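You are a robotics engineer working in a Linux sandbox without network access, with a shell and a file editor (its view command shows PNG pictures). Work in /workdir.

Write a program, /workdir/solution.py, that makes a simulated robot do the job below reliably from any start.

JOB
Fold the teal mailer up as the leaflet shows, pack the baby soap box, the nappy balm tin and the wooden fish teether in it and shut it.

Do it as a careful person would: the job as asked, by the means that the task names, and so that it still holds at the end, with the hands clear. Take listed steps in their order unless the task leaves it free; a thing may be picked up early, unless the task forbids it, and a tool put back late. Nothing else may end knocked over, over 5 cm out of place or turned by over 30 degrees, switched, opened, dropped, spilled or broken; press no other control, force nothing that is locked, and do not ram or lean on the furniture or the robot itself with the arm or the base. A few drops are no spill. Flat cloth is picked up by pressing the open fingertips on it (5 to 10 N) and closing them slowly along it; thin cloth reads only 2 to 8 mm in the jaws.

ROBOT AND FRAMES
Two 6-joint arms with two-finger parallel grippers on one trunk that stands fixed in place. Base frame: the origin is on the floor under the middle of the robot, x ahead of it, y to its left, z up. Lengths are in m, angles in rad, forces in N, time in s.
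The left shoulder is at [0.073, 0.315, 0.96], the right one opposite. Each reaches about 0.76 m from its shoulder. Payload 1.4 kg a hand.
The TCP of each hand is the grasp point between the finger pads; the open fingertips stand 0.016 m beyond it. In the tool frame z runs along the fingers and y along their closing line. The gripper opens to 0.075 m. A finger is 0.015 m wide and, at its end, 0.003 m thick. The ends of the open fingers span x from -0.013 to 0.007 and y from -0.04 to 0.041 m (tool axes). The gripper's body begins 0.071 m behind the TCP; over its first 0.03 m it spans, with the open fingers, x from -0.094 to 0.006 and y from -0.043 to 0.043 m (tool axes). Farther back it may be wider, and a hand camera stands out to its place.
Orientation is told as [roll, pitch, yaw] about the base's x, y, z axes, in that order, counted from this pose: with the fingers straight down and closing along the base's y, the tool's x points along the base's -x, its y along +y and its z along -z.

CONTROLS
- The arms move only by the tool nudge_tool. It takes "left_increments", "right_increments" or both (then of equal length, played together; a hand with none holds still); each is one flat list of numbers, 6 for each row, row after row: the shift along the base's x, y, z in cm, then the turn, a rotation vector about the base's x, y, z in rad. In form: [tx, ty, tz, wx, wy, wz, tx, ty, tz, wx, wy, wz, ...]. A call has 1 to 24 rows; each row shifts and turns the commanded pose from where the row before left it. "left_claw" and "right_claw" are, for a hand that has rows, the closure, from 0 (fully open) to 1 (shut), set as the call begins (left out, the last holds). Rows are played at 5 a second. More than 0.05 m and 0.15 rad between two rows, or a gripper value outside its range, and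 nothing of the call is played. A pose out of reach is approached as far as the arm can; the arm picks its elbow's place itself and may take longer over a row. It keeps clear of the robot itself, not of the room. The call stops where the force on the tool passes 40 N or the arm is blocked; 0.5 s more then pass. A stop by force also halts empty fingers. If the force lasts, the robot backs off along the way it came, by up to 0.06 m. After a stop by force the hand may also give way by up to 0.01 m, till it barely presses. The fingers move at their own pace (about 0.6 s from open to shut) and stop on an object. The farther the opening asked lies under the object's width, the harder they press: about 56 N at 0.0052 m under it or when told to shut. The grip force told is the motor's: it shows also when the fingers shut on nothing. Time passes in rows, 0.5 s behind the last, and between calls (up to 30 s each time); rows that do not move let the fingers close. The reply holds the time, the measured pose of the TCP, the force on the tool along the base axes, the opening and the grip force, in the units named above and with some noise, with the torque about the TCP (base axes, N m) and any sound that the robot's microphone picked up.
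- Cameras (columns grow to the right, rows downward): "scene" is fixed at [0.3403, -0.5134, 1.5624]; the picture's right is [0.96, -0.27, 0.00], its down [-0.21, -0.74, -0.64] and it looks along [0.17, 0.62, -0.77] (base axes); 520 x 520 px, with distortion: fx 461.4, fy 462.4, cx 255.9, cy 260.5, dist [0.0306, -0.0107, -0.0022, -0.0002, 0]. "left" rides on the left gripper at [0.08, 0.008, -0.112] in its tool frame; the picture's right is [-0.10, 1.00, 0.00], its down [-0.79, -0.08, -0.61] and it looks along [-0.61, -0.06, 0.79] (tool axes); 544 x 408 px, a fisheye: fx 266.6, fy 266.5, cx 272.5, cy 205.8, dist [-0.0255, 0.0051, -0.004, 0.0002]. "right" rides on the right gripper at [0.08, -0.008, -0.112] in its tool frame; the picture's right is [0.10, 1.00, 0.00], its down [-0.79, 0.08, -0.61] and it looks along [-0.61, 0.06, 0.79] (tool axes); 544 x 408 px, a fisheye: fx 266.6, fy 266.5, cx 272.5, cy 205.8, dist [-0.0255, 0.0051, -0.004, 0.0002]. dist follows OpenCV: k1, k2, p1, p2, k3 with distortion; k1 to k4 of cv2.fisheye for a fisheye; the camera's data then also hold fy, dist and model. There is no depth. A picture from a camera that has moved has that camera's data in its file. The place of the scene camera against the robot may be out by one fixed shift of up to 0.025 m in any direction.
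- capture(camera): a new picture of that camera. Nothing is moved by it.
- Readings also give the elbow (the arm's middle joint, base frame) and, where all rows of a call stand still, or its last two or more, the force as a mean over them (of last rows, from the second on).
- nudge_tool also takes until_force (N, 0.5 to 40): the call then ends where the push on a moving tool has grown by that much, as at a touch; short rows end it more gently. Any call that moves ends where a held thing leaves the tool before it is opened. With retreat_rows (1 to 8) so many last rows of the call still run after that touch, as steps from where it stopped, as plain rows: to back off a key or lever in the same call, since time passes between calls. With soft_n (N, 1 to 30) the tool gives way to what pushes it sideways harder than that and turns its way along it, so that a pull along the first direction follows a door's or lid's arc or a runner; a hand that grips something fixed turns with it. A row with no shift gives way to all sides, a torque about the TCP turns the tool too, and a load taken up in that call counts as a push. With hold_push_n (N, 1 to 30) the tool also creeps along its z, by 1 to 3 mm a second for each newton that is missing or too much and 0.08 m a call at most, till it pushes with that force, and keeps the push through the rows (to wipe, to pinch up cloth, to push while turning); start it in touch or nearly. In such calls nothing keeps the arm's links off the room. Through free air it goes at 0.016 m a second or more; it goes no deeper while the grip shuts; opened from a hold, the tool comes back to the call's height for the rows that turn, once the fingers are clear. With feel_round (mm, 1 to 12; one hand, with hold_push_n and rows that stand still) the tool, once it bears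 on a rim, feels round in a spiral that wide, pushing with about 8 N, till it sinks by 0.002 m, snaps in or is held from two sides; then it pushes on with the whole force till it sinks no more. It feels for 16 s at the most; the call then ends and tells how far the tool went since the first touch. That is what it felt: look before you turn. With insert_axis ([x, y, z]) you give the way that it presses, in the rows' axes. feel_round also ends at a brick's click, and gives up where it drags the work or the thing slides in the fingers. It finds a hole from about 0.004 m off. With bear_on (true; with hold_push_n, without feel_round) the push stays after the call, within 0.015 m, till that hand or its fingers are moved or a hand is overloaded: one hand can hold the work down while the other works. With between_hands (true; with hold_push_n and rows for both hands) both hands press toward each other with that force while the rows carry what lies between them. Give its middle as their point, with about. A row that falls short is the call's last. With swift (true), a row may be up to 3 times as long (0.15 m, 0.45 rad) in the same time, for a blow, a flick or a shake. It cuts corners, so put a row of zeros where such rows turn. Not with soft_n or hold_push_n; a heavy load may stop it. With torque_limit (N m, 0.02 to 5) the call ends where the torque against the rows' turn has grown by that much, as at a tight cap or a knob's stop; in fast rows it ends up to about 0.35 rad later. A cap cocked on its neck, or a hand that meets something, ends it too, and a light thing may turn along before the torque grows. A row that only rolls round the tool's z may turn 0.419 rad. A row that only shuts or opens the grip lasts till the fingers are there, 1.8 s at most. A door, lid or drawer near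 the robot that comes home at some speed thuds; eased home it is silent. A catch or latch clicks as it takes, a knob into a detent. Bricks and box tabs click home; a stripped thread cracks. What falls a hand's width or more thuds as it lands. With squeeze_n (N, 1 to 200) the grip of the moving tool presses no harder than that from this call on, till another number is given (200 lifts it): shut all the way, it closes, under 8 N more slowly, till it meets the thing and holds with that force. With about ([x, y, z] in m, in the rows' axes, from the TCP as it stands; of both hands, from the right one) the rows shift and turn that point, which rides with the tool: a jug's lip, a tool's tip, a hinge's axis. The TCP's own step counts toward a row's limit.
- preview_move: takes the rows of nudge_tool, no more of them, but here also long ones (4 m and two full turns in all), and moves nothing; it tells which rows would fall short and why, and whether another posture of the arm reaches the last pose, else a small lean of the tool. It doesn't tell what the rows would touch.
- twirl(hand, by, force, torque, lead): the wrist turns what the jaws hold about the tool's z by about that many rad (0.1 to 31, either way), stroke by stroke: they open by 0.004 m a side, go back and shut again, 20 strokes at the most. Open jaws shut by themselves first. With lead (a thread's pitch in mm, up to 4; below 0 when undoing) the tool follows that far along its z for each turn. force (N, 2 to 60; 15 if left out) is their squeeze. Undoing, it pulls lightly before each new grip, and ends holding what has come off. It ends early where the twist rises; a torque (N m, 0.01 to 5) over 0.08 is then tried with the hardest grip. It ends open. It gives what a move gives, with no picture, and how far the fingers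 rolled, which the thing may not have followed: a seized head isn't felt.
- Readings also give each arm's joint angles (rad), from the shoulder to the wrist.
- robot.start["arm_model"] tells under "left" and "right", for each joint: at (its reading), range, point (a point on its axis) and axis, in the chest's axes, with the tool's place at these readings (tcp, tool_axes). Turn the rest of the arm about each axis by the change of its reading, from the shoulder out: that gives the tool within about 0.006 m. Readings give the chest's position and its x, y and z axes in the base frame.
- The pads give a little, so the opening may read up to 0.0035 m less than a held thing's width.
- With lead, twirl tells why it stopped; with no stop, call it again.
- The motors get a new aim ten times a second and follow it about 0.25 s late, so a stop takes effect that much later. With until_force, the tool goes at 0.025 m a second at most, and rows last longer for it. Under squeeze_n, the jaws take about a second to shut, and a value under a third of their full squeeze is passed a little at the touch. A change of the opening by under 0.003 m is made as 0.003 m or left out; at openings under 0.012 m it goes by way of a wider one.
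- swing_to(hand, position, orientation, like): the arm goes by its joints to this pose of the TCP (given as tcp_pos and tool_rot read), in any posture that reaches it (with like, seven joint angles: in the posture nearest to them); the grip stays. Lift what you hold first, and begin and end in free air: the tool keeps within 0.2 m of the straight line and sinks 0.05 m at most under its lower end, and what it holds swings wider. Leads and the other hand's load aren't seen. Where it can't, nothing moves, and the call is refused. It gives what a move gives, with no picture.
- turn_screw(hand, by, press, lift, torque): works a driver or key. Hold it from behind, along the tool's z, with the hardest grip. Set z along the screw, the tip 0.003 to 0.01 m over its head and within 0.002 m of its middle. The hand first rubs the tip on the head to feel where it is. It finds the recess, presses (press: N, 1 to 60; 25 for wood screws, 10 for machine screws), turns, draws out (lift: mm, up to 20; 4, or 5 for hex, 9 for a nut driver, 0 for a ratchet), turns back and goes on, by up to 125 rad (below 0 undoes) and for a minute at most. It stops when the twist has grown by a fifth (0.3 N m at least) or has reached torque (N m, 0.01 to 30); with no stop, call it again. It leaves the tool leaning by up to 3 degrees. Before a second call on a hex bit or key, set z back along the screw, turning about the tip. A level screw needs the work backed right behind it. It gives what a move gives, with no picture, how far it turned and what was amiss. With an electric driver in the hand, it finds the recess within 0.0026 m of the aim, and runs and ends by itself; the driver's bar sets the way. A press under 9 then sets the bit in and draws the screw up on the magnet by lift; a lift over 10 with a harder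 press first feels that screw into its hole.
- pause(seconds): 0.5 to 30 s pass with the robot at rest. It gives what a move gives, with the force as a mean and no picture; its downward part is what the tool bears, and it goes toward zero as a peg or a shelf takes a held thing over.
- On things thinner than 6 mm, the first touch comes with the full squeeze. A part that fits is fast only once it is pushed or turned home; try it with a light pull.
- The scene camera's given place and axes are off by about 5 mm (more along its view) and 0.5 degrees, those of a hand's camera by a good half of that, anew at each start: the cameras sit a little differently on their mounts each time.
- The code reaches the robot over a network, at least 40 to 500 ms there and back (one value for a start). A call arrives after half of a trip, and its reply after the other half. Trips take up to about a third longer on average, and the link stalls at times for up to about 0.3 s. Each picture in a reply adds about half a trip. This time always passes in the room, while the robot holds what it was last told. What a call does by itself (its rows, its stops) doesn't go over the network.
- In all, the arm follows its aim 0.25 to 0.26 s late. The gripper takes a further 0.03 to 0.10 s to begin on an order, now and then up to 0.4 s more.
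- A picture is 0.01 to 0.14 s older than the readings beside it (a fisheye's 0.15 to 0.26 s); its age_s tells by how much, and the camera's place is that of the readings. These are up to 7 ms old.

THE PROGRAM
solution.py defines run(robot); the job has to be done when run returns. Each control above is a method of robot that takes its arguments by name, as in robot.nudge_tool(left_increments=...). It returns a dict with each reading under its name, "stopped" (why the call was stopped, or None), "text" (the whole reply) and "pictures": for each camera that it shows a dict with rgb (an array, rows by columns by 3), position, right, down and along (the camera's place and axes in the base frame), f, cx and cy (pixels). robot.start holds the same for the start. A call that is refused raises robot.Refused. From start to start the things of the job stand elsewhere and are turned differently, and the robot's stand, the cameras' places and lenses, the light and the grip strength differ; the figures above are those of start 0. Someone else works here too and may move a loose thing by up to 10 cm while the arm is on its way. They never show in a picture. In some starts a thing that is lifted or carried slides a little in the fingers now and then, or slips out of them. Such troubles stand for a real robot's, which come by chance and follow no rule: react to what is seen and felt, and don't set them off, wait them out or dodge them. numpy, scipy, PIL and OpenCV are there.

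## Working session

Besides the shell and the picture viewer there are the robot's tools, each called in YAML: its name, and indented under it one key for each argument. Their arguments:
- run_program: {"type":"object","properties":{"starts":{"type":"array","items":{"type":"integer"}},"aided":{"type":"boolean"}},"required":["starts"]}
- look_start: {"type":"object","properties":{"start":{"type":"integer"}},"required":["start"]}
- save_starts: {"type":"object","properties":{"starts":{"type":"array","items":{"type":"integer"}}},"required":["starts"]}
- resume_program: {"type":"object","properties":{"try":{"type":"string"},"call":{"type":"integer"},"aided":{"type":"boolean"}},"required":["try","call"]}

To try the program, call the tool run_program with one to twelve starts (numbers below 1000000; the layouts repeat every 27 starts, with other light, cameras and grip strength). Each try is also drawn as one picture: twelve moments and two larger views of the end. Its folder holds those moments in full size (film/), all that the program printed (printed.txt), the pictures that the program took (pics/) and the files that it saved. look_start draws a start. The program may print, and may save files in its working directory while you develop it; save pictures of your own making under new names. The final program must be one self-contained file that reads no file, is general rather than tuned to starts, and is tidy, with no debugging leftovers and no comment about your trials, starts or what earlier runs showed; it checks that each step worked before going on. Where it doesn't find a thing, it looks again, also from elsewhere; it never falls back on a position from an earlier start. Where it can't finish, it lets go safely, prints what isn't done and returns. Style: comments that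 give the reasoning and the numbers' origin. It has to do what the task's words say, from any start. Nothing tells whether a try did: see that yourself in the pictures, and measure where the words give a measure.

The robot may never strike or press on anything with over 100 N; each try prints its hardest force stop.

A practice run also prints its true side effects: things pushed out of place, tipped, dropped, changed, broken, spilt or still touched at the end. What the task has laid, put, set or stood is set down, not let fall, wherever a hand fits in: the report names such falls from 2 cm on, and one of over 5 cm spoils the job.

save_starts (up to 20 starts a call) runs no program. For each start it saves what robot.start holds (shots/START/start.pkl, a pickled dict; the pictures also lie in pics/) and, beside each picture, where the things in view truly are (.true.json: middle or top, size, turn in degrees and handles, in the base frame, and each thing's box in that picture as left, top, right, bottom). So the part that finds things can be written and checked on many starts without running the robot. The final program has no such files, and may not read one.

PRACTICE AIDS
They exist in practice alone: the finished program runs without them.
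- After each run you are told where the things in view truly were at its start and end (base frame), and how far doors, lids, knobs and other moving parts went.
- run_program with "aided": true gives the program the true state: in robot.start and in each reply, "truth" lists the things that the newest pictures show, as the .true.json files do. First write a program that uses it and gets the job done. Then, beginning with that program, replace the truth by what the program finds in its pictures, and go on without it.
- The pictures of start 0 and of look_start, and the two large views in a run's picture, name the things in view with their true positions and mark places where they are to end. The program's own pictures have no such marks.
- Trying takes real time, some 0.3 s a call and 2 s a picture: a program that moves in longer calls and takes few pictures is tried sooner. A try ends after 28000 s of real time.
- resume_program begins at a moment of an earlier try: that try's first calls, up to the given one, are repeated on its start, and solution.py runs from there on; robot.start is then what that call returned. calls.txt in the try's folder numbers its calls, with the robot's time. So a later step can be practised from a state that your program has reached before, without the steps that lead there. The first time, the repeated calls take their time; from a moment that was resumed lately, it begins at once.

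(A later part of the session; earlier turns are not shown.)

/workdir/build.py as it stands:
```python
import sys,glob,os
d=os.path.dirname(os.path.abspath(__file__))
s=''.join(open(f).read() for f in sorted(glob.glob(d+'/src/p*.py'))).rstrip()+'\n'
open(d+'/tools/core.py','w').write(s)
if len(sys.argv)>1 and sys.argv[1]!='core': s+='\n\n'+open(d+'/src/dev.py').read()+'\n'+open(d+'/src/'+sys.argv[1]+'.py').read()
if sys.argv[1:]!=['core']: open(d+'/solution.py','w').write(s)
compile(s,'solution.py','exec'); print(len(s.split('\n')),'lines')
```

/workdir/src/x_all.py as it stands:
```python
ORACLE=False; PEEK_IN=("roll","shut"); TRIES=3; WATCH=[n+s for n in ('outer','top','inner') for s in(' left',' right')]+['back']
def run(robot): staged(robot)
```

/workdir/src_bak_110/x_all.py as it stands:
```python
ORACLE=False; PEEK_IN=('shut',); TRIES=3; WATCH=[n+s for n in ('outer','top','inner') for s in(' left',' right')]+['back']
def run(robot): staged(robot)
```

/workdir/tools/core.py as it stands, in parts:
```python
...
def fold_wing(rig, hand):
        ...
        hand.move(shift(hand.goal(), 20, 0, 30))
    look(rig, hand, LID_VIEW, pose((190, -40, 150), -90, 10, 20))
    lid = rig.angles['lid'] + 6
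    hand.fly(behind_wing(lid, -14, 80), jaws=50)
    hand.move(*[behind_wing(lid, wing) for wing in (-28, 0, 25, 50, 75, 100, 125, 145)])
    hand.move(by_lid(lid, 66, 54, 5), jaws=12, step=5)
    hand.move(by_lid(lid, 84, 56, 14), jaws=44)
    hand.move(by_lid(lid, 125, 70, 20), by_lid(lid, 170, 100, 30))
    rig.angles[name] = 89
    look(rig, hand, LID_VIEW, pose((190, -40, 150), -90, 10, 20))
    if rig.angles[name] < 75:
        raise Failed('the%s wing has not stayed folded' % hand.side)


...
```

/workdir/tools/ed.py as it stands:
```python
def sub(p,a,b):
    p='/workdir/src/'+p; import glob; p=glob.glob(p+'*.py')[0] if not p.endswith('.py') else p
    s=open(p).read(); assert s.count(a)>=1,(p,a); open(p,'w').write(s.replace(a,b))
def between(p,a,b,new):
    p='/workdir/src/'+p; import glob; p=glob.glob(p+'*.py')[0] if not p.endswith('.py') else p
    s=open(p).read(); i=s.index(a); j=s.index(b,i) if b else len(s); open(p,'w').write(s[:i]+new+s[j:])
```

```bash
cd /workdir && python3 - <<'E'
import sys; sys.path.insert(0,'tools')
from ed import *
sub('p9',"tries=3","tries=5")
sub('p8',"rig.angles[name] = 89","rig.angles[name] = 88")
E
sed -i 's/TRIES=3/TRIES=5/; s/PEEK_IN=("roll","shut")/PEEK_IN=("roll",)/' src/x_all.py; python3 build.py x_all; cat > p.sh <<'E'
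#!/bin/bash
# p.sh RUN: retries and results
for d in runs/$1_*; do echo "--- $d"; grep "PRINT\|look FAILED\|^   !" $d/log.txt | grep -v "heard: a click$\|held thing left the tool; the commanded pose is now the measured one$" | cut -c1-170; done
E
chmod +x p.sh
```

```text
2116 lines
```

run_program:
  starts: [31,33,34,35,36,37,38,39]
  aided: true

```text
start 31: the program ran to its end; ended at 943 s after 688 calls; force stops 0; side effects: none; picture: runs/121_start31/film.png
truly, at the start (base frame, m): teal mailer middle [0.388, 0.018, 0.741], turned -97.0 degrees; baby soap box middle [0.534, 0.366, 0.749], turned -170.0 degrees; teal mailer inside top [0.392, 0.017, 0.743], turned -97.0 degrees; nappy balm tin middle [0.571, 0.229, 0.749], turned 136.0 degrees; wooden fish teether middle [0.424, -0.294, 0.749], turned -43.0 degrees; teal mailer left front ear middle [0.322, 0.15, 0.741], turned to -0.0 degrees (shut 90.0, open 0.0); teal mailer left wall top middle [0.408, 0.181, 0.741], turned to 0.0 degrees (shut 90.0, open 0.0); teal mailer left outer wall middle [0.404, 0.149, 0.741], turned to -0.0 degrees (shut 90.0, open 0.0); teal mailer left inner wall middle [0.412, 0.213, 0.741], turned to 0.0 degrees (shut 90.0, open 0.0); teal mailer left back ear middle [0.484, 0.13, 0.741], turned to 0.0 degrees (shut 90.0, open 0.0); teal mailer front wall middle [0.306, 0.028, 0.741], turned to -0.0 degrees (shut 90.0, open 0.0); teal mailer back wall middle [0.47, 0.007, 0.741], turned to -0.0 degrees (shut 90.0, open 0.0); teal mailer left lid wing middle [0.565, 0.11, 0.741], turned to 0.0 degrees (shut 90.0, open 0.0); teal mailer lid middle [0.551, -0.002, 0.741], turned to -0.0 degrees (shut 90.0, open 0.0); teal mailer right front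 ear middle [0.292, -0.095, 0.741], turned to -0.0 degrees (shut 90.0, open 0.0); teal mailer right outer wall middle [0.372, -0.114, 0.741], turned to -0.0 degrees (shut 90.0, open 0.0)
truly, at the end (base frame, m): teal mailer middle [0.405, -0.008, 0.741], turned -89.0 degrees; baby soap box middle [0.409, 0.052, 0.752], turned 177.0 degrees; teal mailer inside top [0.409, -0.008, 0.743], turned -89.0 degrees; nappy balm tin middle [0.407, -0.07, 0.752], turned 138.0 degrees; wooden fish teether middle [0.408, -0.007, 0.752], turned 4.0 degrees; teal mailer right wall top middle [0.406, -0.108, 0.799], turned to 93.6 degrees (shut 90.0, open 0.0); teal mailer right outer wall middle [0.406, -0.111, 0.771], turned to 89.5 degrees (shut 90.0, open 0.0); teal mailer right lid wing middle [0.406, -0.1, 0.776], turned to 88.9 degrees (shut 90.0, open 0.0); teal mailer right inner wall middle [0.406, -0.104, 0.771], turned to 85.7 degrees (shut 90.0, open 0.0); teal mailer left wall top middle [0.404, 0.092, 0.799], turned to 92.6 degrees (shut 90.0, open 0.0); teal mailer left outer wall middle [0.404, 0.096, 0.771], turned to 89.5 degrees (shut 90.0, open 0.0); teal mailer left inner wall middle [0.404, 0.089, 0.771], turned to 86.7 degrees (shut 90.0, open 0.0); teal mailer left lid wing middle [0.404, 0.085, 0.776], turned to 88.9 degrees (shut 90.0, open 0.0); teal mailer lid middle [0.405, -0.008, 0.797], turned to 91.0 degrees (shut 90.0, open 0.0); teal mailer front wall middle [0.35, -0.008, 0.77], turned to 89.1 degrees (shut 90.0, open 0.0); teal mailer tuck flap middle [0.353, -0.008, 0.77], turned to 88.5 degrees (shut 90.0, open 0.0)
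truly, parts that move: teal mailer left front ear turns from 90 (shut) to 0 (open) degrees: -0 at the start, -0 to 161.2 on the way, 89.5 at the end; teal mailer left wall top turns from 90 (shut) to 0 (open) degrees: 0 at the start, 0 to 93.7 on the way, 92.6 at the end; teal mailer left outer wall turns from 90 (shut) to 0 (open) degrees: -0 at the start, -0 to 90.5 on the way, 89.5 at the end; teal mailer left inner wall turns from 90 (shut) to 0 (open) degrees: 0 at the start, 0 to 110.8 on the way, 86.7 at the end; teal mailer left back ear turns from 90 (shut) to 0 (open) degrees: 0 at the start, -40.1 to 162.8 on the way, 89.5 at the end; teal mailer front wall turns from 90 (shut) to 0 (open) degrees: -0 at the start, -0 to 117.2 on the way, 89.1 at the end; teal mailer back wall turns from 90 (shut) to 0 (open) degrees: -0 at the start, -0 to 161.8 on the way, 91.3 at the end; teal mailer left lid wing turns from 90 (shut) to 0 (open) degrees: 0 at the start, 0 to 167.2 on the way, 88.9 at the end
park: a move was stopped (stopped in row 1 (right hand): the held thing left the tool; the commanded pose is now the measured one); trying again
ok 688

start 33: the program ran to its end; ended at 1100 s after 710 calls; force stops 0; side effects: none; picture: runs/121_start33/film.png
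truly, at the start (base frame, m): teal mailer middle [0.453, -0.017, 0.741], turned -160.0 degrees; baby soap box middle [0.32, 0.226, 0.749], turned 64.0 degrees; teal mailer inside top [0.454, -0.02, 0.743], turned -160.0 degrees; nappy balm tin middle [0.415, 0.417, 0.749], turned 52.0 degrees; wooden fish teether middle [0.505, -0.428, 0.749], turned -23.0 degrees; teal mailer right wall top middle [0.297, -0.072, 0.741], turned to 0.0 degrees (shut 90.0, open 0.0); teal mailer right inner wall middle [0.268, -0.082, 0.741], turned to 0.0 degrees (shut 90.0, open 0.0); teal mailer right outer wall middle [0.328, -0.061, 0.741], turned to -0.0 degrees (shut 90.0, open 0.0); teal mailer right back ear middle [0.364, -0.135, 0.741], turned to 0.0 degrees (shut 90.0, open 0.0); teal mailer right front ear middle [0.309, 0.019, 0.741], turned to -0.0 degrees (shut 90.0, open 0.0); teal mailer right lid wing middle [0.401, -0.21, 0.741], turned to 0.0 degrees (shut 90.0, open 0.0); teal mailer back wall middle [0.481, -0.095, 0.741], turned to -0.0 degrees (shut 90.0, open 0.0); teal mailer front wall middle [0.425, 0.061, 0.741], turned to 0.0 degrees (shut 90.0, open 0.0); teal mailer lid middle [0.508, -0.172, 0.741], turned to -0.0 degrees (shut 90.0, open 0.0); teal mailer tuck flap middle [0.534, -0.245, 0.741], turned to -0.0 degrees (shut 90.0, open 0.0); teal mailer left front ear middle [0.542, 0.102, 0.741], turned to -0.0 degrees (shut 90.0, open 0.0)
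truly, at the end (base frame, m): teal mailer middle [0.405, -0.008, 0.741], turned -90.0 degrees; baby soap box middle [0.414, 0.05, 0.752], turned -4.0 degrees; teal mailer inside top [0.409, -0.008, 0.743], turned -90.0 degrees; nappy balm tin middle [0.41, -0.072, 0.752], turned 53.0 degrees; wooden fish teether middle [0.413, -0.009, 0.752], turned 3.0 degrees; teal mailer right wall top middle [0.405, -0.108, 0.799], turned to 93.8 degrees (shut 90.0, open 0.0); teal mailer right outer wall middle [0.405, -0.112, 0.771], turned to 89.5 degrees (shut 90.0, open 0.0); teal mailer left wall top middle [0.404, 0.092, 0.799], turned to 92.3 degrees (shut 90.0, open 0.0); teal mailer right lid wing middle [0.406, -0.1, 0.776], turned to 88.9 degrees (shut 90.0, open 0.0); teal mailer right inner wall middle [0.405, -0.104, 0.771], turned to 85.5 degrees (shut 90.0, open 0.0); teal mailer left outer wall middle [0.404, 0.096, 0.771], turned to 89.5 degrees (shut 90.0, open 0.0); teal mailer left inner wall middle [0.404, 0.088, 0.771], turned to 87.0 degrees (shut 90.0, open 0.0); teal mailer left lid wing middle [0.405, 0.084, 0.776], turned to 88.9 degrees (shut 90.0, open 0.0); teal mailer lid middle [0.405, -0.008, 0.797], turned to 91.0 degrees (shut 90.0, open 0.0); teal mailer front wall middle [0.35, -0.008, 0.77], turned to 89.1 degrees (shut 90.0, open 0.0); teal mailer tuck flap middle [0.353, -0.008, 0.77], turned to 88.6 degrees (shut 90.0, open 0.0)
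truly, parts that move: teal mailer right wall top turns from 90 (shut) to 0 (open) degrees: 0 at the start, 0 to 100.2 on the way, 93.8 at the end; teal mailer right inner wall turns from 90 (shut) to 0 (open) degrees: 0 at the start, 0 to 99.5 on the way, 85.5 at the end; teal mailer right outer wall turns from 90 (shut) to 0 (open) degrees: -0 at the start, -0 to 90.4 on the way, 89.5 at the end; teal mailer right back ear turns from 90 (shut) to 0 (open) degrees: 0 at the start, -78.9 to 167.5 on the way, 89.5 at the end; teal mailer right front ear turns from 90 (shut) to 0 (open) degrees: -0 at the start, -0 to 172 on the way, 89.5 at the end; teal mailer right lid wing turns from 90 (shut) to 0 (open) degrees: 0 at the start, -14.2 to 172 on the way, 88.9 at the end; teal mailer back wall turns from 90 (shut) to 0 (open) degrees: -0 at the start, -0 to 161.7 on the way, 91.3 at the end; teal mailer front wall turns from 90 (shut) to 0 (open) degrees: 0 at the start, 0 to 116.5 on the way, 89.1 at the end
ok 710

start 34: the program ran to its end; ended at 1211 s after 893 calls; force stops 1, the hardest at 40 N; side effects: none; picture: runs/121_start34/film.png
truly, at the start (base frame, m): teal mailer middle [0.384, 0.132, 0.741], turned -84.0 degrees; baby soap box middle [0.432, 0.416, 0.749], turned -167.0 degrees; teal mailer inside top [0.388, 0.132, 0.743], turned -84.0 degrees; nappy balm tin middle [0.389, 0.58, 0.749], turned 30.0 degrees; wooden fish teether middle [0.503, -0.342, 0.749], turned -21.0 degrees; teal mailer left front ear middle [0.29, 0.246, 0.741], turned to -0.0 degrees (shut 90.0, open 0.0); teal mailer right front ear middle [0.316, 0.0, 0.741], turned to -0.0 degrees (shut 90.0, open 0.0); teal mailer left outer wall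 middle [0.37, 0.264, 0.741], turned to -0.0 degrees (shut 90.0, open 0.0); teal mailer left wall top middle [0.367, 0.296, 0.741], turned to 0.0 degrees (shut 90.0, open 0.0); teal mailer left inner wall middle [0.364, 0.327, 0.741], turned to 0.0 degrees (shut 90.0, open 0.0); teal mailer right outer wall middle [0.398, 0.0, 0.741], turned to -0.0 degrees (shut 90.0, open 0.0); teal mailer right wall top middle [0.401, -0.032, 0.741], turned to 0.0 degrees (shut 90.0, open 0.0); teal mailer right inner wall middle [0.405, -0.064, 0.741], turned to 0.0 degrees (shut 90.0, open 0.0); teal mailer front wall middle [0.302, 0.123, 0.741], turned to -0.0 degrees (shut 90.0, open 0.0); teal mailer left back ear middle [0.452, 0.263, 0.741], turned to 0.0 degrees (shut 90.0, open 0.0); teal mailer right back ear middle [0.478, 0.017, 0.741], turned to 0.0 degrees (shut 90.0, open 0.0)
truly, at the end (base frame, m): teal mailer middle [0.412, -0.052, 0.741], turned -90.0 degrees; baby soap box middle [0.413, 0.008, 0.752], turned 177.0 degrees; teal mailer inside top [0.416, -0.052, 0.743], turned -90.0 degrees; nappy balm tin middle [0.42, -0.119, 0.752], turned 34.0 degrees; wooden fish teether middle [0.42, -0.051, 0.752], turned 6.0 degrees; teal mailer right wall top middle [0.412, -0.152, 0.799], turned to 92.8 degrees (shut 90.0, open 0.0); teal mailer right outer wall middle [0.412, -0.156, 0.771], turned to 89.5 degrees (shut 90.0, open 0.0); teal mailer right lid wing middle [0.412, -0.144, 0.776], turned to 88.9 degrees (shut 90.0, open 0.0); teal mailer right inner wall middle [0.412, -0.148, 0.771], turned to 86.5 degrees (shut 90.0, open 0.0); teal mailer lid middle [0.413, -0.052, 0.797], turned to 91.1 degrees (shut 90.0, open 0.0); teal mailer left wall top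 middle [0.413, 0.048, 0.799], turned to 92.8 degrees (shut 90.0, open 0.0); teal mailer front wall middle [0.358, -0.052, 0.77], turned to 89.1 degrees (shut 90.0, open 0.0); teal mailer tuck flap middle [0.361, -0.052, 0.77], turned to 88.5 degrees (shut 90.0, open 0.0); teal mailer left outer wall middle [0.413, 0.051, 0.771], turned to 89.5 degrees (shut 90.0, open 0.0); teal mailer left inner wall middle [0.413, 0.044, 0.771], turned to 86.5 degrees (shut 90.0, open 0.0); teal mailer left lid wing middle [0.414, 0.04, 0.776], turned to 88.9 degrees (shut 90.0, open 0.0)
truly, parts that move: teal mailer left front ear turns from 90 (shut) to 0 (open) degrees: -0 at the start, -0 to 163.9 on the way, 89.5 at the end; teal mailer right front ear turns from 90 (shut) to 0 (open) degrees: -0 at the start, -0 to 172 on the way, 89.5 at the end; teal mailer left outer wall turns from 90 (shut) to 0 (open) degrees: -0 at the start, -0 to 90.5 on the way, 89.5 at the end; teal mailer left wall top turns from 90 (shut) to 0 (open) degrees: 0 at the start, 0 to 94.2 on the way, 92.8 at the end; teal mailer left inner wall turns from 90 (shut) to 0 (open) degrees: 0 at the start, 0 to 110.1 on the way, 86.5 at the end; teal mailer right outer wall turns from 90 (shut) to 0 (open) degrees: -0 at the start, -0 to 90.4 on the way, 89.5 at the end; teal mailer right wall top turns from 90 (shut) to 0 (open) degrees: 0 at the start, 0 to 99.6 on the way, 92.8 at the end; teal mailer right inner wall turns from 90 (shut) to 0 (open) degrees: 0 at the start, 0 to 110.7 on the way, 86.5 at the end
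roll_side: a move was stopped (stopped in row 1 (left hand): the force on the tool passed its limit at 40 N (the readings are from after the stop); the commanded pose is now the measured one); trying again
shut_lid: a wing has caught on a side wall; trying again
shut_lid: a wing has caught on a side wall; trying again
shut_lid: a wing has caught on a side wall; trying again
ok 893

start 35: the program ran to its end; ended at 1079 s after 731 calls; force stops 0; side effects: none; picture: runs/121_start35/film.png
truly, at the start (base frame, m): teal mailer middle [0.377, 0.086, 0.741], turned -57.0 degrees; baby soap box middle [0.595, 0.32, 0.749], turned 46.0 degrees; teal mailer inside top [0.38, 0.088, 0.743], turned -57.0 degrees; nappy balm tin middle [0.454, 0.356, 0.749], turned 54.0 degrees; wooden fish teether middle [0.433, -0.254, 0.749], turned 122.0 degrees; teal mailer right front ear middle [0.375, -0.062, 0.741], turned to -0.0 degrees (shut 90.0, open 0.0); teal mailer front wall middle [0.307, 0.041, 0.741], turned to -0.0 degrees (shut 90.0, open 0.0); teal mailer left back ear middle [0.379, 0.234, 0.741], turned to 0.0 degrees (shut 90.0, open 0.0); teal mailer left outer wall middle [0.305, 0.198, 0.741], turned to -0.0 degrees (shut 90.0, open 0.0); teal mailer left wall top middle [0.288, 0.225, 0.741], turned to 0.0 degrees (shut 90.0, open 0.0); teal mailer right outer wall middle [0.448, -0.025, 0.741], turned to -0.0 degrees (shut 90.0, open 0.0); teal mailer left inner wall middle [0.27, 0.252, 0.741], turned to 0.0 degrees (shut 90.0, open 0.0); teal mailer right wall top middle [0.466, -0.053, 0.741], turned to 0.0 degrees (shut 90.0, open 0.0); teal mailer left lid wing middle [0.454, 0.271, 0.741], turned to 0.0 degrees (shut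 90.0, open 0.0); teal mailer right inner wall middle [0.483, -0.079, 0.741], turned to 0.0 degrees (shut 90.0, open 0.0); teal mailer left front ear middle [0.241, 0.146, 0.741], turned to -0.0 degrees (shut 90.0, open 0.0)
truly, at the end (base frame, m): teal mailer middle [0.398, 0.0, 0.741], turned -90.0 degrees; baby soap box middle [0.403, 0.057, 0.752], turned -5.0 degrees; teal mailer inside top [0.402, 0.0, 0.743], turned -90.0 degrees; nappy balm tin middle [0.402, -0.063, 0.752], turned 58.0 degrees; wooden fish teether middle [0.401, 0.002, 0.752], turned -179.0 degrees; teal mailer left wall top middle [0.398, 0.1, 0.8], turned to 90.3 degrees (shut 90.0, open 0.0); teal mailer right wall top middle [0.397, -0.1, 0.799], turned to 92.6 degrees (shut 90.0, open 0.0); teal mailer left outer wall middle [0.398, 0.103, 0.771], turned to 89.5 degrees (shut 90.0, open 0.0); teal mailer right outer wall middle [0.397, -0.104, 0.771], turned to 89.5 degrees (shut 90.0, open 0.0); teal mailer left inner wall middle [0.398, 0.096, 0.771], turned to 89.0 degrees (shut 90.0, open 0.0); teal mailer right lid wing middle [0.397, -0.093, 0.776], turned to 88.9 degrees (shut 90.0, open 0.0); teal mailer right inner wall middle [0.397, -0.096, 0.771], turned to 86.7 degrees (shut 90.0, open 0.0); teal mailer lid middle [0.398, 0.0, 0.798], turned to 90.8 degrees (shut 90.0, open 0.0); teal mailer front wall middle [0.343, 0.0, 0.77], turned to 89.1 degrees (shut 90.0, open 0.0); teal mailer tuck flap middle [0.346, 0.0, 0.77], turned to 88.8 degrees (shut 90.0, open 0.0); teal mailer back wall middle [0.451, -0.001, 0.771], turned to 91.3 degrees (shut 90.0, open 0.0)
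truly, parts that move: teal mailer right front ear turns from 90 (shut) to 0 (open) degrees: -0 at the start, -0 to 172 on the way, 89.5 at the end; teal mailer front wall turns from 90 (shut) to 0 (open) degrees: -0 at the start, -0 to 117.3 on the way, 89.1 at the end; teal mailer left back ear turns from 90 (shut) to 0 (open) degrees: 0 at the start, -40.7 to 163 on the way, 89.3 at the end; teal mailer left outer wall turns from 90 (shut) to 0 (open) degrees: -0 at the start, -0 to 90.5 on the way, 89.5 at the end; teal mailer left wall top turns from 90 (shut) to 0 (open) degrees: 0 at the start, 0 to 97.5 on the way, 90.3 at the end; teal mailer right outer wall turns from 90 (shut) to 0 (open) degrees: -0 at the start, -0 to 90.5 on the way, 89.5 at the end; teal mailer left inner wall turns from 90 (shut) to 0 (open) degrees: 0 at the start, 0 to 110.9 on the way, 89 at the end; teal mailer right wall top turns from 90 (shut) to 0 (open) degrees: 0 at the start, 0 to 100.1 on the way, 92.6 at the end
ok 731

start 36: the program ran to its end; ended at 1169 s after 714 calls; force stops 0; side effects: none; picture: runs/121_start36/film.png
truly, at the start (base frame, m): teal mailer middle [0.333, 0.003, 0.741], turned -91.0 degrees; baby soap box middle [0.469, 0.451, 0.749], turned 64.0 degrees; teal mailer inside top [0.337, 0.002, 0.743], turned -91.0 degrees; nappy balm tin middle [0.491, 0.267, 0.749], turned -99.0 degrees; wooden fish teether middle [0.286, -0.413, 0.749], turned 152.0 degrees; teal mailer right outer wall middle [0.33, -0.13, 0.741], turned to -0.0 degrees (shut 90.0, open 0.0); teal mailer right wall top middle [0.329, -0.162, 0.741], turned to 0.0 degrees (shut 90.0, open 0.0); teal mailer right front ear middle [0.249, -0.119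, 0.741], turned to -0.0 degrees (shut 90.0, open 0.0); teal mailer right back ear middle [0.412, -0.123, 0.741], turned to 0.0 degrees (shut 90.0, open 0.0); teal mailer left inner wall middle [0.338, 0.199, 0.741], turned to 0.0 degrees (shut 90.0, open 0.0); teal mailer front wall middle [0.25, 0.005, 0.741], turned to 0.0 degrees (shut 90.0, open 0.0); teal mailer right inner wall middle [0.329, -0.194, 0.741], turned to 0.0 degrees (shut 90.0, open 0.0); teal mailer back wall middle [0.416, 0.001, 0.741], turned to -0.0 degrees (shut 90.0, open 0.0); teal mailer left wall top middle [0.337, 0.167, 0.741], turned to 0.0 degrees (shut 90.0, open 0.0); teal mailer left outer wall middle [0.336, 0.135, 0.741], turned to -0.0 degrees (shut 90.0, open 0.0); teal mailer left back ear middle [0.418, 0.124, 0.741], turned to 0.0 degrees (shut 90.0, open 0.0)
truly, at the end (base frame, m): teal mailer middle [0.41, -0.016, 0.741], turned -91.0 degrees; baby soap box middle [0.411, 0.043, 0.752], turned -4.0 degrees; teal mailer inside top [0.414, -0.016, 0.743], turned -91.0 degrees; nappy balm tin middle [0.409, -0.079, 0.752], turned -96.0 degrees; wooden fish teether middle [0.414, -0.015, 0.752], turned 178.0 degrees; teal mailer right wall top middle [0.408, -0.116, 0.799], turned to 93.2 degrees (shut 90.0, open 0.0); teal mailer right outer wall middle [0.408, -0.119, 0.771], turned to 89.5 degrees (shut 90.0, open 0.0); teal mailer right lid wing middle [0.409, -0.108, 0.776], turned to 89.5 degrees (shut 90.0, open 0.0); teal mailer right inner wall middle [0.408, -0.112, 0.771], turned to 86.1 degrees (shut 90.0, open 0.0); teal mailer left wall top middle [0.411, 0.084, 0.799], turned to 92.4 degrees (shut 90.0, open 0.0); teal mailer left outer wall middle [0.412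, 0.088, 0.771], turned to 89.5 degrees (shut 90.0, open 0.0); teal mailer left inner wall middle [0.411, 0.081, 0.771], turned to 86.9 degrees (shut 90.0, open 0.0); teal mailer lid middle [0.41, -0.016, 0.797], turned to 91.2 degrees (shut 90.0, open 0.0); teal mailer front wall middle [0.355, -0.015, 0.77], turned to 89.1 degrees (shut 90.0, open 0.0); teal mailer tuck flap middle [0.358, -0.015, 0.769], turned to 88.4 degrees (shut 90.0, open 0.0); teal mailer back wall middle [0.463, -0.017, 0.771], turned to 91.3 degrees (shut 90.0, open 0.0)
truly, parts that move: teal mailer right outer wall turns from 90 (shut) to 0 (open) degrees: -0 at the start, -0 to 90.5 on the way, 89.5 at the end; teal mailer right wall top turns from 90 (shut) to 0 (open) degrees: 0 at the start, 0 to 99.7 on the way, 93.2 at the end; teal mailer right front ear turns from 90 (shut) to 0 (open) degrees: -0 at the start, -0 to 172 on the way, 89.5 at the end; teal mailer right back ear turns from 90 (shut) to 0 (open) degrees: 0 at the start, -78.8 to 165.4 on the way, 89.5 at the end; teal mailer left inner wall turns from 90 (shut) to 0 (open) degrees: 0 at the start, 0 to 111.1 on the way, 86.9 at the end; teal mailer front wall turns from 90 (shut) to 0 (open) degrees: 0 at the start, 0 to 117.3 on the way, 89.1 at the end; teal mailer right inner wall turns from 90 (shut) to 0 (open) degrees: 0 at the start, 0 to 102.7 on the way, 86.1 at the end; teal mailer back wall turns from 90 (shut) to 0 (open) degrees: -0 at the start, -0.1 to 161.5 on the way, 91.3 at the end
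lift_wing: the lid wing has not come up; trying again
ok 714

start 37: the program ran to its end; ended at 1110 s after 768 calls; force stops 2, the hardest at 46 N; side effects: none; picture: runs/121_start37/film.png
truly, at the start (base frame, m): teal mailer middle [0.413, -0.011, 0.741], turned -132.0 degrees; baby soap box middle [0.349, 0.245, 0.749], turned 103.0 degrees; teal mailer inside top [0.416, -0.014, 0.743], turned -132.0 degrees; nappy balm tin middle [0.468, 0.4, 0.749], turned -142.0 degrees; wooden fish teether middle [0.498, -0.398, 0.749], turned -164.0 degrees; teal mailer right outer wall middle [0.323, -0.109, 0.741], turned to -0.0 degrees (shut 90.0, open 0.0); teal mailer right wall top middle [0.302, -0.133, 0.741], turned to 0.0 degrees (shut 90.0, open 0.0); teal mailer right front ear middle [0.269, -0.047, 0.741], turned to -0.0 degrees (shut 90.0, open 0.0); teal mailer right inner wall middle [0.28, -0.156, 0.741], turned to 0.0 degrees (shut 90.0, open 0.0); teal mailer left front ear middle [0.436, 0.135, 0.741], turned to -0.0 degrees (shut 90.0, open 0.0); teal mailer right back ear middle [0.39, -0.157, 0.741], turned to 0.0 degrees (shut 90.0, open 0.0); teal mailer front wall middle [0.352, 0.045, 0.741], turned to 0.0 degrees (shut 90.0, open 0.0); teal mailer back wall middle [0.474, -0.067, 0.741], turned to -0.0 degrees (shut 90.0, open 0.0); teal mailer left outer wall middle [0.502, 0.087, 0.741], turned to -0.0 degrees (shut 90.0, open 0.0); teal mailer right lid wing middle [0.458, -0.206, 0.741], turned to 0.0 degrees (shut 90.0, open 0.0); teal mailer left wall top middle [0.524, 0.111, 0.741], turned to 0.0 degrees (shut 90.0, open 0.0)
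truly, at the end (base frame, m): teal mailer middle [0.407, -0.005, 0.741], turned -89.0 degrees; baby soap box middle [0.41, 0.053, 0.752], turned 177.0 degrees; teal mailer inside top [0.411, -0.005, 0.743], turned -89.0 degrees; nappy balm tin middle [0.409, -0.069, 0.752], turned -140.0 degrees; wooden fish teether middle [0.409, -0.005, 0.752], turned 180.0 degrees; teal mailer right wall top middle [0.41, -0.105, 0.799], turned to 93.3 degrees (shut 90.0, open 0.0); teal mailer right outer wall middle [0.41, -0.109, 0.771], turned to 89.5 degrees (shut 90.0, open 0.0); teal mailer left wall top middle [0.405, 0.095, 0.799], turned to 92.2 degrees (shut 90.0, open 0.0); teal mailer right lid wing middle [0.41, -0.097, 0.776], turned to 89.5 degrees (shut 90.0, open 0.0); teal mailer right inner wall middle [0.409, -0.102, 0.771], turned to 85.9 degrees (shut 90.0, open 0.0); teal mailer left outer wall middle [0.405, 0.098, 0.771], turned to 89.5 degrees (shut 90.0, open 0.0); teal mailer left inner wall middle [0.405, 0.091, 0.771], turned to 87.1 degrees (shut 90.0, open 0.0); teal mailer lid middle [0.408, -0.005, 0.797], turned to 91.0 degrees (shut 90.0, open 0.0); teal mailer front wall middle [0.353, -0.006, 0.77], turned to 89.1 degrees (shut 90.0, open 0.0); teal mailer tuck flap middle [0.356, -0.006, 0.77], turned to 88.6 degrees (shut 90.0, open 0.0); teal mailer back wall middle [0.461, -0.004, 0.771], turned to 91.3 degrees (shut 90.0, open 0.0)
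truly, parts that move: teal mailer right outer wall turns from 90 (shut) to 0 (open) degrees: -0 at the start, -0 to 90.4 on the way, 89.5 at the end; teal mailer right wall top turns from 90 (shut) to 0 (open) degrees: 0 at the start, 0 to 100.3 on the way, 93.3 at the end; teal mailer right front ear turns from 90 (shut) to 0 (open) degrees: -0 at the start, -0 to 171.9 on the way, 89.5 at the end; teal mailer right inner wall turns from 90 (shut) to 0 (open) degrees: 0 at the start, 0 to 111 on the way, 85.9 at the end; teal mailer left front ear turns from 90 (shut) to 0 (open) degrees: -0 at the start, -0 to 165 on the way, 89.5 at the end; teal mailer right back ear turns from 90 (shut) to 0 (open) degrees: 0 at the start, -78.9 to 172 on the way, 89.5 at the end; teal mailer front wall turns from 90 (shut) to 0 (open) degrees: 0 at the start, 0 to 116.3 on the way, 89.1 at the end; teal mailer back wall turns from 90 (shut) to 0 (open) degrees: -0 at the start, -0 to 161.4 on the way, 91.3 at the end
park: a move was stopped (stopped in row 7 (left hand): the force on the tool passed its limit at 46 N (the readings are from after the stop); the commanded pose is now the measured one); trying again
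roll_side: a move was stopped (stopped in row 1 (right hand): the force on the tool passed its limit at 41 N (the readings are from after the stop); the commanded pose is now the measured one); trying again
ok 768

start 38: the program ran to its end; ended at 996 s after 682 calls; force stops 0; side effects: none; picture: runs/121_start38/film.png
truly, at the start (base frame, m): teal mailer middle [0.424, 0.037, 0.741], turned -51.0 degrees; baby soap box middle [0.437, 0.555, 0.749], turned -126.0 degrees; teal mailer inside top [0.427, 0.04, 0.743], turned -51.0 degrees; nappy balm tin middle [0.507, 0.326, 0.749], turned 0.0 degrees; wooden fish teether middle [0.352, -0.33, 0.749], turned -146.0 degrees; teal mailer left inner wall middle [0.3, 0.19, 0.741], turned to 0.0 degrees (shut 90.0, open 0.0); teal mailer left wall top middle [0.32, 0.165, 0.741], turned to 0.0 degrees (shut 90.0, open 0.0); teal mailer left outer wall middle [0.34, 0.14, 0.741], turned to -0.0 degrees (shut 90.0, open 0.0); teal mailer left back ear middle [0.409, 0.185, 0.741], turned to 0.0 degrees (shut 90.0, open 0.0); teal mailer left front ear middle [0.283, 0.082, 0.741], turned to -0.0 degrees (shut 90.0, open 0.0); teal mailer left lid wing middle [0.48, 0.229, 0.741], turned to 0.0 degrees (shut 90.0, open 0.0); teal mailer back wall middle [0.489, 0.09, 0.741], turned to -0.0 degrees (shut 90.0, open 0.0); teal mailer front wall middle [0.36, -0.015, 0.741], turned to -0.0 degrees (shut 90.0, open 0.0); teal mailer lid middle [0.551, 0.141, 0.741], turned to -0.0 degrees (shut 90.0, open 0.0); teal mailer tuck flap middle [0.612, 0.191, 0.741], turned to -0.0 degrees (shut 90.0, open 0.0); teal mailer right back ear middle [0.565, -0.007, 0.741], turned to 0.0 degrees (shut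 90.0, open 0.0)
truly, at the end (base frame, m): teal mailer middle [0.386, -0.012, 0.741], turned -90.0 degrees; baby soap box middle [0.391, 0.046, 0.752], turned 178.0 degrees; teal mailer inside top [0.39, -0.012, 0.743], turned -90.0 degrees; nappy balm tin middle [0.388, -0.077, 0.752], turned -2.0 degrees; wooden fish teether middle [0.389, -0.011, 0.752], turned -180.0 degrees; teal mailer right wall top middle [0.386, -0.113, 0.799], turned to 92.9 degrees (shut 90.0, open 0.0); teal mailer right outer wall middle [0.386, -0.116, 0.771], turned to 89.5 degrees (shut 90.0, open 0.0); teal mailer right lid wing middle [0.386, -0.105, 0.776], turned to 89.2 degrees (shut 90.0, open 0.0); teal mailer right inner wall middle [0.386, -0.109, 0.771], turned to 86.4 degrees (shut 90.0, open 0.0); teal mailer left wall top middle [0.387, 0.088, 0.799], turned to 92.4 degrees (shut 90.0, open 0.0); teal mailer left outer wall middle [0.387, 0.091, 0.771], turned to 89.5 degrees (shut 90.0, open 0.0); teal mailer left inner wall middle [0.387, 0.084, 0.771], turned to 86.9 degrees (shut 90.0, open 0.0); teal mailer lid middle [0.387, -0.012, 0.797], turned to 91.2 degrees (shut 90.0, open 0.0); teal mailer front wall middle [0.332, -0.012, 0.77], turned to 89.1 degrees (shut 90.0, open 0.0); teal mailer tuck flap middle [0.335, -0.012, 0.769], turned to 88.4 degrees (shut 90.0, open 0.0); teal mailer back wall middle [0.44, -0.013, 0.771], turned to 91.3 degrees (shut 90.0, open 0.0)
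truly, parts that move: teal mailer left inner wall turns from 90 (shut) to 0 (open) degrees: 0 at the start, 0 to 110.5 on the way, 86.9 at the end; teal mailer left wall top turns from 90 (shut) to 0 (open) degrees: 0 at the start, 0 to 97.1 on the way, 92.4 at the end; teal mailer left outer wall turns from 90 (shut) to 0 (open) degrees: -0 at the start, -0 to 90.4 on the way, 89.5 at the end; teal mailer left back ear turns from 90 (shut) to 0 (open) degrees: 0 at the start, -40.6 to 168 on the way, 89.5 at the end; teal mailer left front ear turns from 90 (shut) to 0 (open) degrees: -0 at the start, -0 to 159 on the way, 89.5 at the end; teal mailer left lid wing turns from 90 (shut) to 0 (open) degrees: 0 at the start, 0 to 167.7 on the way, 88.9 at the end; teal mailer back wall turns from 90 (shut) to 0 (open) degrees: -0 at the start, -0 to 161.8 on the way, 91.3 at the end; teal mailer front wall turns from 90 (shut) to 0 (open) degrees: -0 at the start, -0 to 115.8 on the way, 89.1 at the end
ok 682

start 39: the program ran to its end; ended at 930 s after 669 calls; force stops 0; side effects: none; picture: runs/121_start39/film.png
truly, at the start (base frame, m): teal mailer middle [0.448, 0.012, 0.741], turned -90.0 degrees; baby soap box middle [0.377, 0.478, 0.749], turned -84.0 degrees; teal mailer inside top [0.452, 0.012, 0.743], turned -90.0 degrees; nappy balm tin middle [0.454, 0.332, 0.749], turned 109.0 degrees; wooden fish teether middle [0.579, -0.407, 0.749], turned -8.0 degrees; teal mailer left front ear middle [0.367, 0.136, 0.741], turned to -0.0 degrees (shut 90.0, open 0.0); teal mailer left wall top middle [0.449, 0.177, 0.741], turned to 0.0 degrees (shut 90.0, open 0.0); teal mailer left outer wall middle [0.448, 0.145, 0.741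], turned to -0.0 degrees (shut 90.0, open 0.0); teal mailer left inner wall middle [0.449, 0.209, 0.741], turned to 0.0 degrees (shut 90.0, open 0.0); teal mailer front wall middle [0.365, 0.013, 0.741], turned to 0.0 degrees (shut 90.0, open 0.0); teal mailer left back ear middle [0.53, 0.135, 0.741], turned to 0.0 degrees (shut 90.0, open 0.0); teal mailer right inner wall middle [0.447, -0.184, 0.741], turned to 0.0 degrees (shut 90.0, open 0.0); teal mailer right wall top middle [0.447, -0.153, 0.741], turned to 0.0 degrees (shut 90.0, open 0.0); teal mailer right front ear middle [0.365, -0.111, 0.741], turned to -0.0 degrees (shut 90.0, open 0.0); teal mailer back wall middle [0.531, 0.012, 0.741], turned to -0.0 degrees (shut 90.0, open 0.0); teal mailer right outer wall middle [0.447, -0.12, 0.741], turned to -0.0 degrees (shut 90.0, open 0.0)
truly, at the end (base frame, m): teal mailer middle [0.406, -0.009, 0.741], turned -88.0 degrees; baby soap box middle [0.408, 0.048, 0.752], turned -179.0 degrees; teal mailer inside top [0.41, -0.009, 0.743], turned -88.0 degrees; nappy balm tin middle [0.412, -0.071, 0.752], turned 110.0 degrees; wooden fish teether middle [0.411, -0.01, 0.752], turned 3.0 degrees; teal mailer right wall top middle [0.409, -0.109, 0.799], turned to 92.6 degrees (shut 90.0, open 0.0); teal mailer left wall top middle [0.403, 0.091, 0.799], turned to 92.2 degrees (shut 90.0, open 0.0); teal mailer right outer wall middle [0.409, -0.112, 0.771], turned to 89.5 degrees (shut 90.0, open 0.0); teal mailer right lid wing middle [0.41, -0.101, 0.776], turned to 88.9 degrees (shut 90.0, open 0.0); teal mailer right inner wall middle [0.409, -0.105, 0.771], turned to 86.7 degrees (shut 90.0, open 0.0); teal mailer left outer wall middle [0.403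, 0.095, 0.771], turned to 89.5 degrees (shut 90.0, open 0.0); teal mailer left inner wall middle [0.404, 0.087, 0.771], turned to 87.1 degrees (shut 90.0, open 0.0); teal mailer left lid wing middle [0.404, 0.083, 0.776], turned to 88.9 degrees (shut 90.0, open 0.0); teal mailer lid middle [0.407, -0.009, 0.797], turned to 91.0 degrees (shut 90.0, open 0.0); teal mailer front wall middle [0.352, -0.01, 0.77], turned to 89.1 degrees (shut 90.0, open 0.0); teal mailer tuck flap middle [0.355, -0.01, 0.77], turned to 88.5 degrees (shut 90.0, open 0.0)
truly, parts that move: teal mailer left front ear turns from 90 (shut) to 0 (open) degrees: -0 at the start, -0 to 159.6 on the way, 89.5 at the end; teal mailer left wall top turns from 90 (shut) to 0 (open) degrees: 0 at the start, 0 to 94.1 on the way, 92.2 at the end; teal mailer left outer wall turns from 90 (shut) to 0 (open) degrees: -0 at the start, -0 to 90.5 on the way, 89.5 at the end; teal mailer left inner wall turns from 90 (shut) to 0 (open) degrees: 0 at the start, 0 to 111.4 on the way, 87.1 at the end; teal mailer front wall turns from 90 (shut) to 0 (open) degrees: 0 at the start, 0 to 116.8 on the way, 89.1 at the end; teal mailer left back ear turns from 90 (shut) to 0 (open) degrees: 0 at the start, -39.3 to 164 on the way, 89.5 at the end; teal mailer right inner wall turns from 90 (shut) to 0 (open) degrees: 0 at the start, 0 to 99.6 on the way, 86.7 at the end; teal mailer right wall top turns from 90 (shut) to 0 (open) degrees: 0 at the start, 0 to 100.2 on the way, 92.6 at the end
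ok 669
```

```bash
cd /workdir && f() { sed 's/  */ /g; s/?//g; s/lag //' | cut -c1-${1:-170}; }; sed -n '/==== fold_wing_right/,$p' runs/121_start34/log.txt | grep -v "pinch_tuck\|relax\|let_go\|tuck_in:\|fold_wing:\|fold_tuck:" | f | head -70
```

```text
==== fold_wing_right at call 625, t=781, real 822
#628 look hold_side right 289/345 err (-1 2 -0.6) moved (-1 2 -0.5) back 88/89 lid -27/-28 tuck -1/0 wr 14/12 wl 1/1 | off: 
#636 touch right [100. -23.4 62.8] F [ 0. 0. 18.]
#650 look fold_wing right 289/358 err (-1 3 -0.6) moved (-1 -13 0.3) back 88/91 lid 1/-5 tuck 8/9 wr 6/3 wl 2/1 | off: 
#659 look fold_wing right 338/404 err (-3 2 -0.7) moved (-4 -10 -0.7) back 90/91 lid -3/-6 tuck 6/9 wr 87/88 wl 0/1 | off: 
==== fold_wing_left at call 661, t=836, real 870
#676 look fold_wing left 253/315 err (3 2 0.6) moved (4 3 1.4) back 89/91 lid -9/-12 tuck 20/19 wr 87/88 wl 2/1 | off: 
#685 look fold_wing left 268/323 err (4 1 0.5) moved (0 4 -0.1) back 89/91 lid -6/-8 tuck 17/15 wr 86/88 wl 86/85 | off: 
==== fold_tuck at call 687, t=881, real 912
#690 look hold_side left 251/303 err (2 2 0.6) moved (-2 0 0.1) back 88/91 lid -5/-8 tuck 16/15 wr 88/88 wl 86/85 | off: 
#698 touch left [100.1 -22.9 63.2] F [ 3. 2. 20.]
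#705 look fold_tuck right 236/283 err (-1 2 -0.2) moved (-2 0 -0.8) back 89/91 lid -11/-13 tuck 67/65 wr 88/88 wl 86/85 | off: 
==== shut_lid at call 707, t=914, real 951
 #708 lower_lid:1823 r [154 91 182] [1 2 1] F [ 0 -6 -2] op 0.0 
 #709 lower_lid:1824 r [-30 91 145] [ 0 2 -2] F [ 2 -5 -1] op 0.0 
 #710 lower_lid:1828 r [-31 59 152] [ 1 -7 0] F [-3 6 0] op 0.0 
 #711 lower_lid:1828 r [-30 33 148] [ 0 -6 -1] F [-3 5 1] op 0.0 
 #712 lower_lid:1828 r [-30 10 138] [ 0 -4 -1] F [-1 5 1] op 0.0 
 #713 lower_lid:1828 r [-31 6 129] [ 1 -18 -7] F [5 3 4] op 0.0 
PRINT shut_lid: a wing has caught on a side wall; trying again
#726 look hold_side left 367/433 err (3 1 0.4) moved (3 -70 -4.0) back 91/91 lid 7/6 tuck 64/64 wr 91/88 wl 84/85 | off: 
#730 look hold_front left 337/376 err (2 3 0.3) moved (-0 2 -0.1) front 86/90 back 92/91 lid 6/6 | off: 
 #732 hold_front:1444 l [ 45 -59 98] [ 0 -1 -1] F [ 1 -1 0] op 29.9 
 #733 hold_front:1445 l [ 44 -55 39] [ 1 -2 -2] F [-1 0 2] op 29.9 
 #734 hold_front:1446 l [ 44 -55 39] [ 1 -1 -1] F [0 0 1] op 2.6 
 #735 hold_front:1449 l [ 45 -54 41] [ 0 0 -1] F [-2 2 0] op 2.6 
#740 touch left [ 43.3 -53. 40.8] F [ 2. -2. 4.]
 #742 bring_back:1458 l [ 44 -55 40] [ 1 -2 -2] F [ 1 -1 0] op 23.5 
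 #743 bring_back:1458 l [ 71 -54 80] [-1 -2 2] F [-1 0 -2] op 23.5 
#746 look bring_back left 402/458 err (1 2 0.6) moved (33 -1 -0.2) lid -1/1 | off: 
#755 touch left [ 98.6 -21.7 63.2] F [ 1. 2. 19.]
 #756 lower_lid:1823 r [158 79 189] [-3 0 -1] F [1 0 0] op 0.0 
 #757 lower_lid:1824 r [-32 77 151] [ 2 2 -3] F [ 1 -2 1] op 0.0 
 #758 lower_lid:1828 r [-31 52 151] [1 0 0] F [-1 5 1] op 0.0 
 #759 lower_lid:1828 r [-31 32 148] [ 1 -5 0] F [-2 4 0] op 0.0 
 #760 lower_lid:1828 r [-31 12 139] [ 1 -5 -2] F [-1 2 0] op 0.0 
 #761 lower_lid:1828 r [-34 11 131] [ 4 -24 -9] F [0 6 6] op 0.0 
PRINT shut_lid: a wing has caught on a side wall; trying again
#774 look hold_side left 304/381 err (2 4 0.7) moved (11 -61 1.3) back 92/91 lid 5/6 tuck 65/65 wr 90/88 wl 83/85 | off: 
#778 look hold_front left 339/383 err (2 3 0.3) moved (0 -1 -0.4) front 88/91 back 92/91 lid 5/6 | off: 
 #780 hold_front:1444 l [ 47 -55 97] [-2 -2 -1] F [0 0 1] op 29.9 
 #781 hold_front:1445 l [ 41 -53 41] [ 4 -3 -4] F [0 0 4] op 29.9 
 #782 hold_front:1446 l [ 40 -53 41] [ 5 -2 -4] F [0 0 5] op 2.6 
 #783 hold_front:1449 l [ 43 -57 42] [ 2 2 -1] F [ 1 -4 -1] op 2.6 
#788 touch left [ 43.1 -56. 40.1] F [ 1. 0. 10.]
 #790 bring_back:1458 l [ 39 -55 43] [ 2 -1 -2] F [0 0 0] op 23.5 
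 #791 bring_back:1458 l [ 66 -57 82] [-1 1 3] F [-1 0 -2] op 23.5 
#794 look bring_back left 392/445 err (0 2 0.9) moved (38 1 0.2) lid 3/6 | off: 
#802 touch left [ 98.5 -22. 63.4] F [ 2. 0. 21.]
 #803 lower_lid:1823 r [157 70 190] [-2 1 0] F [ 0 -6 0] op 0.0 
 #804 lower_lid:1824 r [-29 66 150] [-1 6 0] F [ 2 -6 0] op 0.0 
 #805 lower_lid:1828 r [-30 54 151] [ 0 -2 0] F [-2 6 1] op 0.0 
 #806 lower_lid:1828 r [-31 31 147] [ 1 -3 0] F [-1 5 1] op 0.0 
 #807 lower_lid:1828 r [-32 11 138] [ 2 -5 -1] F [-1 6 1] op 0.0 
 #808 lower_lid:1828 r [-36 11 132] [ 6 -24 -10] F [-1 8 6] op 0.0 
PRINT shut_lid: a wing has caught on a side wall; trying again
#821 look hold_side left 282/376 err (3 9 0.4) moved (9 -54 3.6) back 97/91 lid 2/7 tuck 64/65 wr 88/88 wl 83/85 | off: 
#825 look hold_front left 360/407 err (2 2 0.3) moved (-1 -6 -0.1) front 88/90 back 91/91 lid 7/7 | off: 
 #827 hold_front:1444 l [ 46 -56 98] [-1 -1 -2] F [ 1 -1 0] op 29.9 
 #828 hold_front:1445 l [ 32 -50 48] [ 13 -5 -11] F [-2 0 6] op 29.9 
 #829 hold_front:1446 l [ 34 -52 46] [11 -3 -9] F [ 0 -1 6] op 2.3 
 #830 hold_front:1449 l [ 37 -56 45] [ 8 1 -4] F [ 0 -3 2] op 2.3 
#834 touch left [ 35.4 -52.8 46.3] F [ 4. -2. 10.]
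 #836 bring_back:1458 l [ 34 -56 46] [ 2 0 -1] F [ 1 -1 1] op 24.4 
 #837 bring_back:1458 l [ 61 -55 88] [0 0 1] F [-1 1 -2] op 24.4 
#840 look bring_back left 395/444 err (0 3 0.8) moved (48 -0 -0.2) lid 5/6 | off: 
#848 touch left [ 99.3 -21.1 63.5] F [ 2. 3. 16.]
 #849 lower_lid:1823 r [156 68 190] [-1 1 0] F [-1 -5 -1] op 0.0 
 #850 lower_lid:1824 r [-30 64 151] [0 5 0] F [ 3 -4 -1] op 0.0 
 #851 lower_lid:1828 r [-31 33 148] [ 1 -5 -1] F [-3 5 1] op 0.0 
```

```bash
cd /workdir && f() { sed 's/  */ /g; s/?//g; s/lag //' | cut -c1-${1:-170}; }; for s in 34 37; do grep -B7 -A2 "PRINT roll_side" runs/121_start$s/log.txt | f 200; echo; done; grep -B12 -A10 "PRINT park" runs/121_start37/log.txt | f; grep -n "park" runs/121_start37/log.txt | head -3
```

```text
 #417 roll_side:1593 r [97 -7 24] [ 0 -3 -4] F [-1 3 -2] op 16.8 ol=90 tl=93 il=87 or=90 tr=75 ir=93 back=88 box(2 -1 0.0)
 #419 roll_side:1597 r [ 99 -10 20] [-2 3 4] F [0 1 8] op 15.9 ol=90 tl=93 il=87 or=90 tr=73 ir=98 back=88 box(2 -1 0.0)
 #421 roll_side:1597 r [104 -17 16] [-5 7 4] F [ 1 -2 6] op 9.0 ol=90 tl=93 il=87 or=90 tr=70 ir=110 back=88 box(2 -1 0.0)
 #423 roll_side:1597 r [105 -21 15] [-1 4 2] F [ 0 -2 10] op 9.0 ol=90 tl=93 il=87 or=90 tr=72 ir=108 back=88 box(3 -3 -0.9)
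 #425 relax:857 r [104 -18 17] [ 1 -3 -3] F [ 1 -1 -4] op 9.0 ol=90 tl=93 il=87 or=90 tr=72 ir=108 back=88 box(3 -2 -0.6)
 ! 426 stopped in row 1 (left hand): the force on the tool passed its limit at 40 N (the readings are from after the stop); the commanded pose is now the measured one
 #427 roll_side:1600 r [105 -20 16] [0 0 0] F [ 1 -1 -9] op 25.8 ol=90 tl=93 il=87 or=90 tr=70 ir=109 back=88 box(3 -2 -0.6)
PRINT roll_side: a move was stopped (stopped in row 1 (left hand): the force on the tool passed its limit at 40 N (the readings are from after the stop); the commanded pose is now the measured one); t
 #429 relax:857 l [ 38 -57 37] [-2 5 5] F [1 2 1] op 2.6 ol=90 tl=93 il=87 or=90 tr=70 ir=109 back=88 box(5 -4 -0.9)
 #431 let_go:1920 l [ 38 -57 36] [-2 5 5] F [ 0 -1 1] op 27.5 ol=90 tl=93 il=87 or=90 tr=70 ir=109 back=88 box(5 -4 -0.9)

 #317 roll_side:1584 l [ 99 -10 57] [-3 0 2] F [2 0 3] op 19.0 back=83 ol=90 tl=74 il=23 box(-3 -0 0.1)
 #319 roll_side:1585 l [100 -9 48] [-4 -1 2] F [ 3 1 17] op 19.8 back=83 ol=90 tl=89 il=53 box(-3 -0 0.1)
 #321 roll_side:1586 l [ 95 -14 49] [-1 4 1] F [ 1 1 -3] op 30.8 back=84 ol=87 tl=80 il=38 box(-3 -0 0.1)
 #323 roll_side:1587 l [ 93 -11 14] [-2 1 0] F [ 2 -2 4] op 30.8 back=85 ol=90 tl=93 il=63 box(-4 -0 0.2)
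 ! 324 stopped in row 2 (left hand): the held thing left the tool; the commanded pose is now the measured one
 ! 325 stopped in row 1 (right hand): the force on the tool passed its limit at 41 N (the readings are from after the stop); the commanded pose is now the measured one
 #326 roll_side:1589 l [ 98 -10 16] [0 0 0] F [1 0 0] op 21.3 back=85 ol=89 tl=82 il=85 box(-3 1 -0.1)
PRINT roll_side: a move was stopped (stopped in row 1 (right hand): the force on the tool passed its limit at 41 N (the readings are from after the stop); the commanded pose is now the measured one); 
 #328 relax:857 l [ 98 -10 16] [0 0 0] F [1 0 0] op 21.3 back=85 ol=89 tl=82 il=85 box(-4 1 -0.1)
 #330 let_go:1920 l [ 98 -10 16] [1 0 1] F [-1 2 0] op 46.3 back=85 ol=88 tl=78 il=76 box(-4 1 -0.1)

#48 sight right True surprise 12 err (0 0 -0.0) mid [433. -46.] yaw -132.8
#51 sight right True surprise 10 err (0 -0 -0.0) mid [433. -46.] yaw -132.9
#54 sight right True surprise 5 err (-0 0 -0.0) mid [433. -46.] yaw -132.9
#57 sight right True surprise 2 err (0 0 0.0) mid [433. -46.] yaw -132.9
==== slide_blank at call 59, t=98, real 90
#63 seek soap 290 1.42 [337. 241.] err (0 2 -0.5)
#63 seek balm 290 1.35 [458. 396.] err (0 -1 134.5)
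#63 seek fish 290 0.86 [340. 250.] err (-38 -667 -89.5)
#67 seek fish 290 1.25 [ 484. -405.] err (-2 3 0.5)
#70 sight right True surprise 10 err (0 0 0.0) mid [433. -46.] yaw -132.9
#74 seek soap 130 1.39 [338. 240.] err (-1 1 -0.5)
 ! 75 stopped in row 7 (left hand): the force on the tool passed its limit at 46 N (the readings are from after the stop); the commanded pose is now the measured one
PRINT park: a move was stopped (stopped in row 7 (left hand): the force on the tool passed its limit at 46 N (the readings are from after the stop); the commanded pose is
#88 seek soap 130 1.37 [289. 221.] err (-1 3 179.5)
#91 seek soap 130 1.40 [291. 222.] err (-1 1 179.5)
#93 picked baby soap box 47.5
#97 released soap(-348 -98 9 y-48 t0) balm(-342 -234 9 y-10 t0) fish(231 322 9 y-32 t0)
#103 sight right True surprise 6 err (0 0 0.0) mid [433. -46.] yaw -132.9
#110 touch left [27.3 89.8 5.8] F [-3. 3. 7.]
#116 touch right [116.6 21.9 4.9] F [ 2. -4. 5.]
#121 sight right True surprise 3 err (0 2 -0.2) mid [411. -12.] yaw -110.8
#127 touch left [66.6 53.4 6.6] F [-1. 2. 6.]
#133 touch right [91.1 15.5 5.2] F [-1. 1. 4.]
28:PRINT park: a move was stopped (stopped in row 7 (left hand): the force on the tool passed its limit at 46 N (the readings are from after the stop); the commanded pose is now the measured one); trying again
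```

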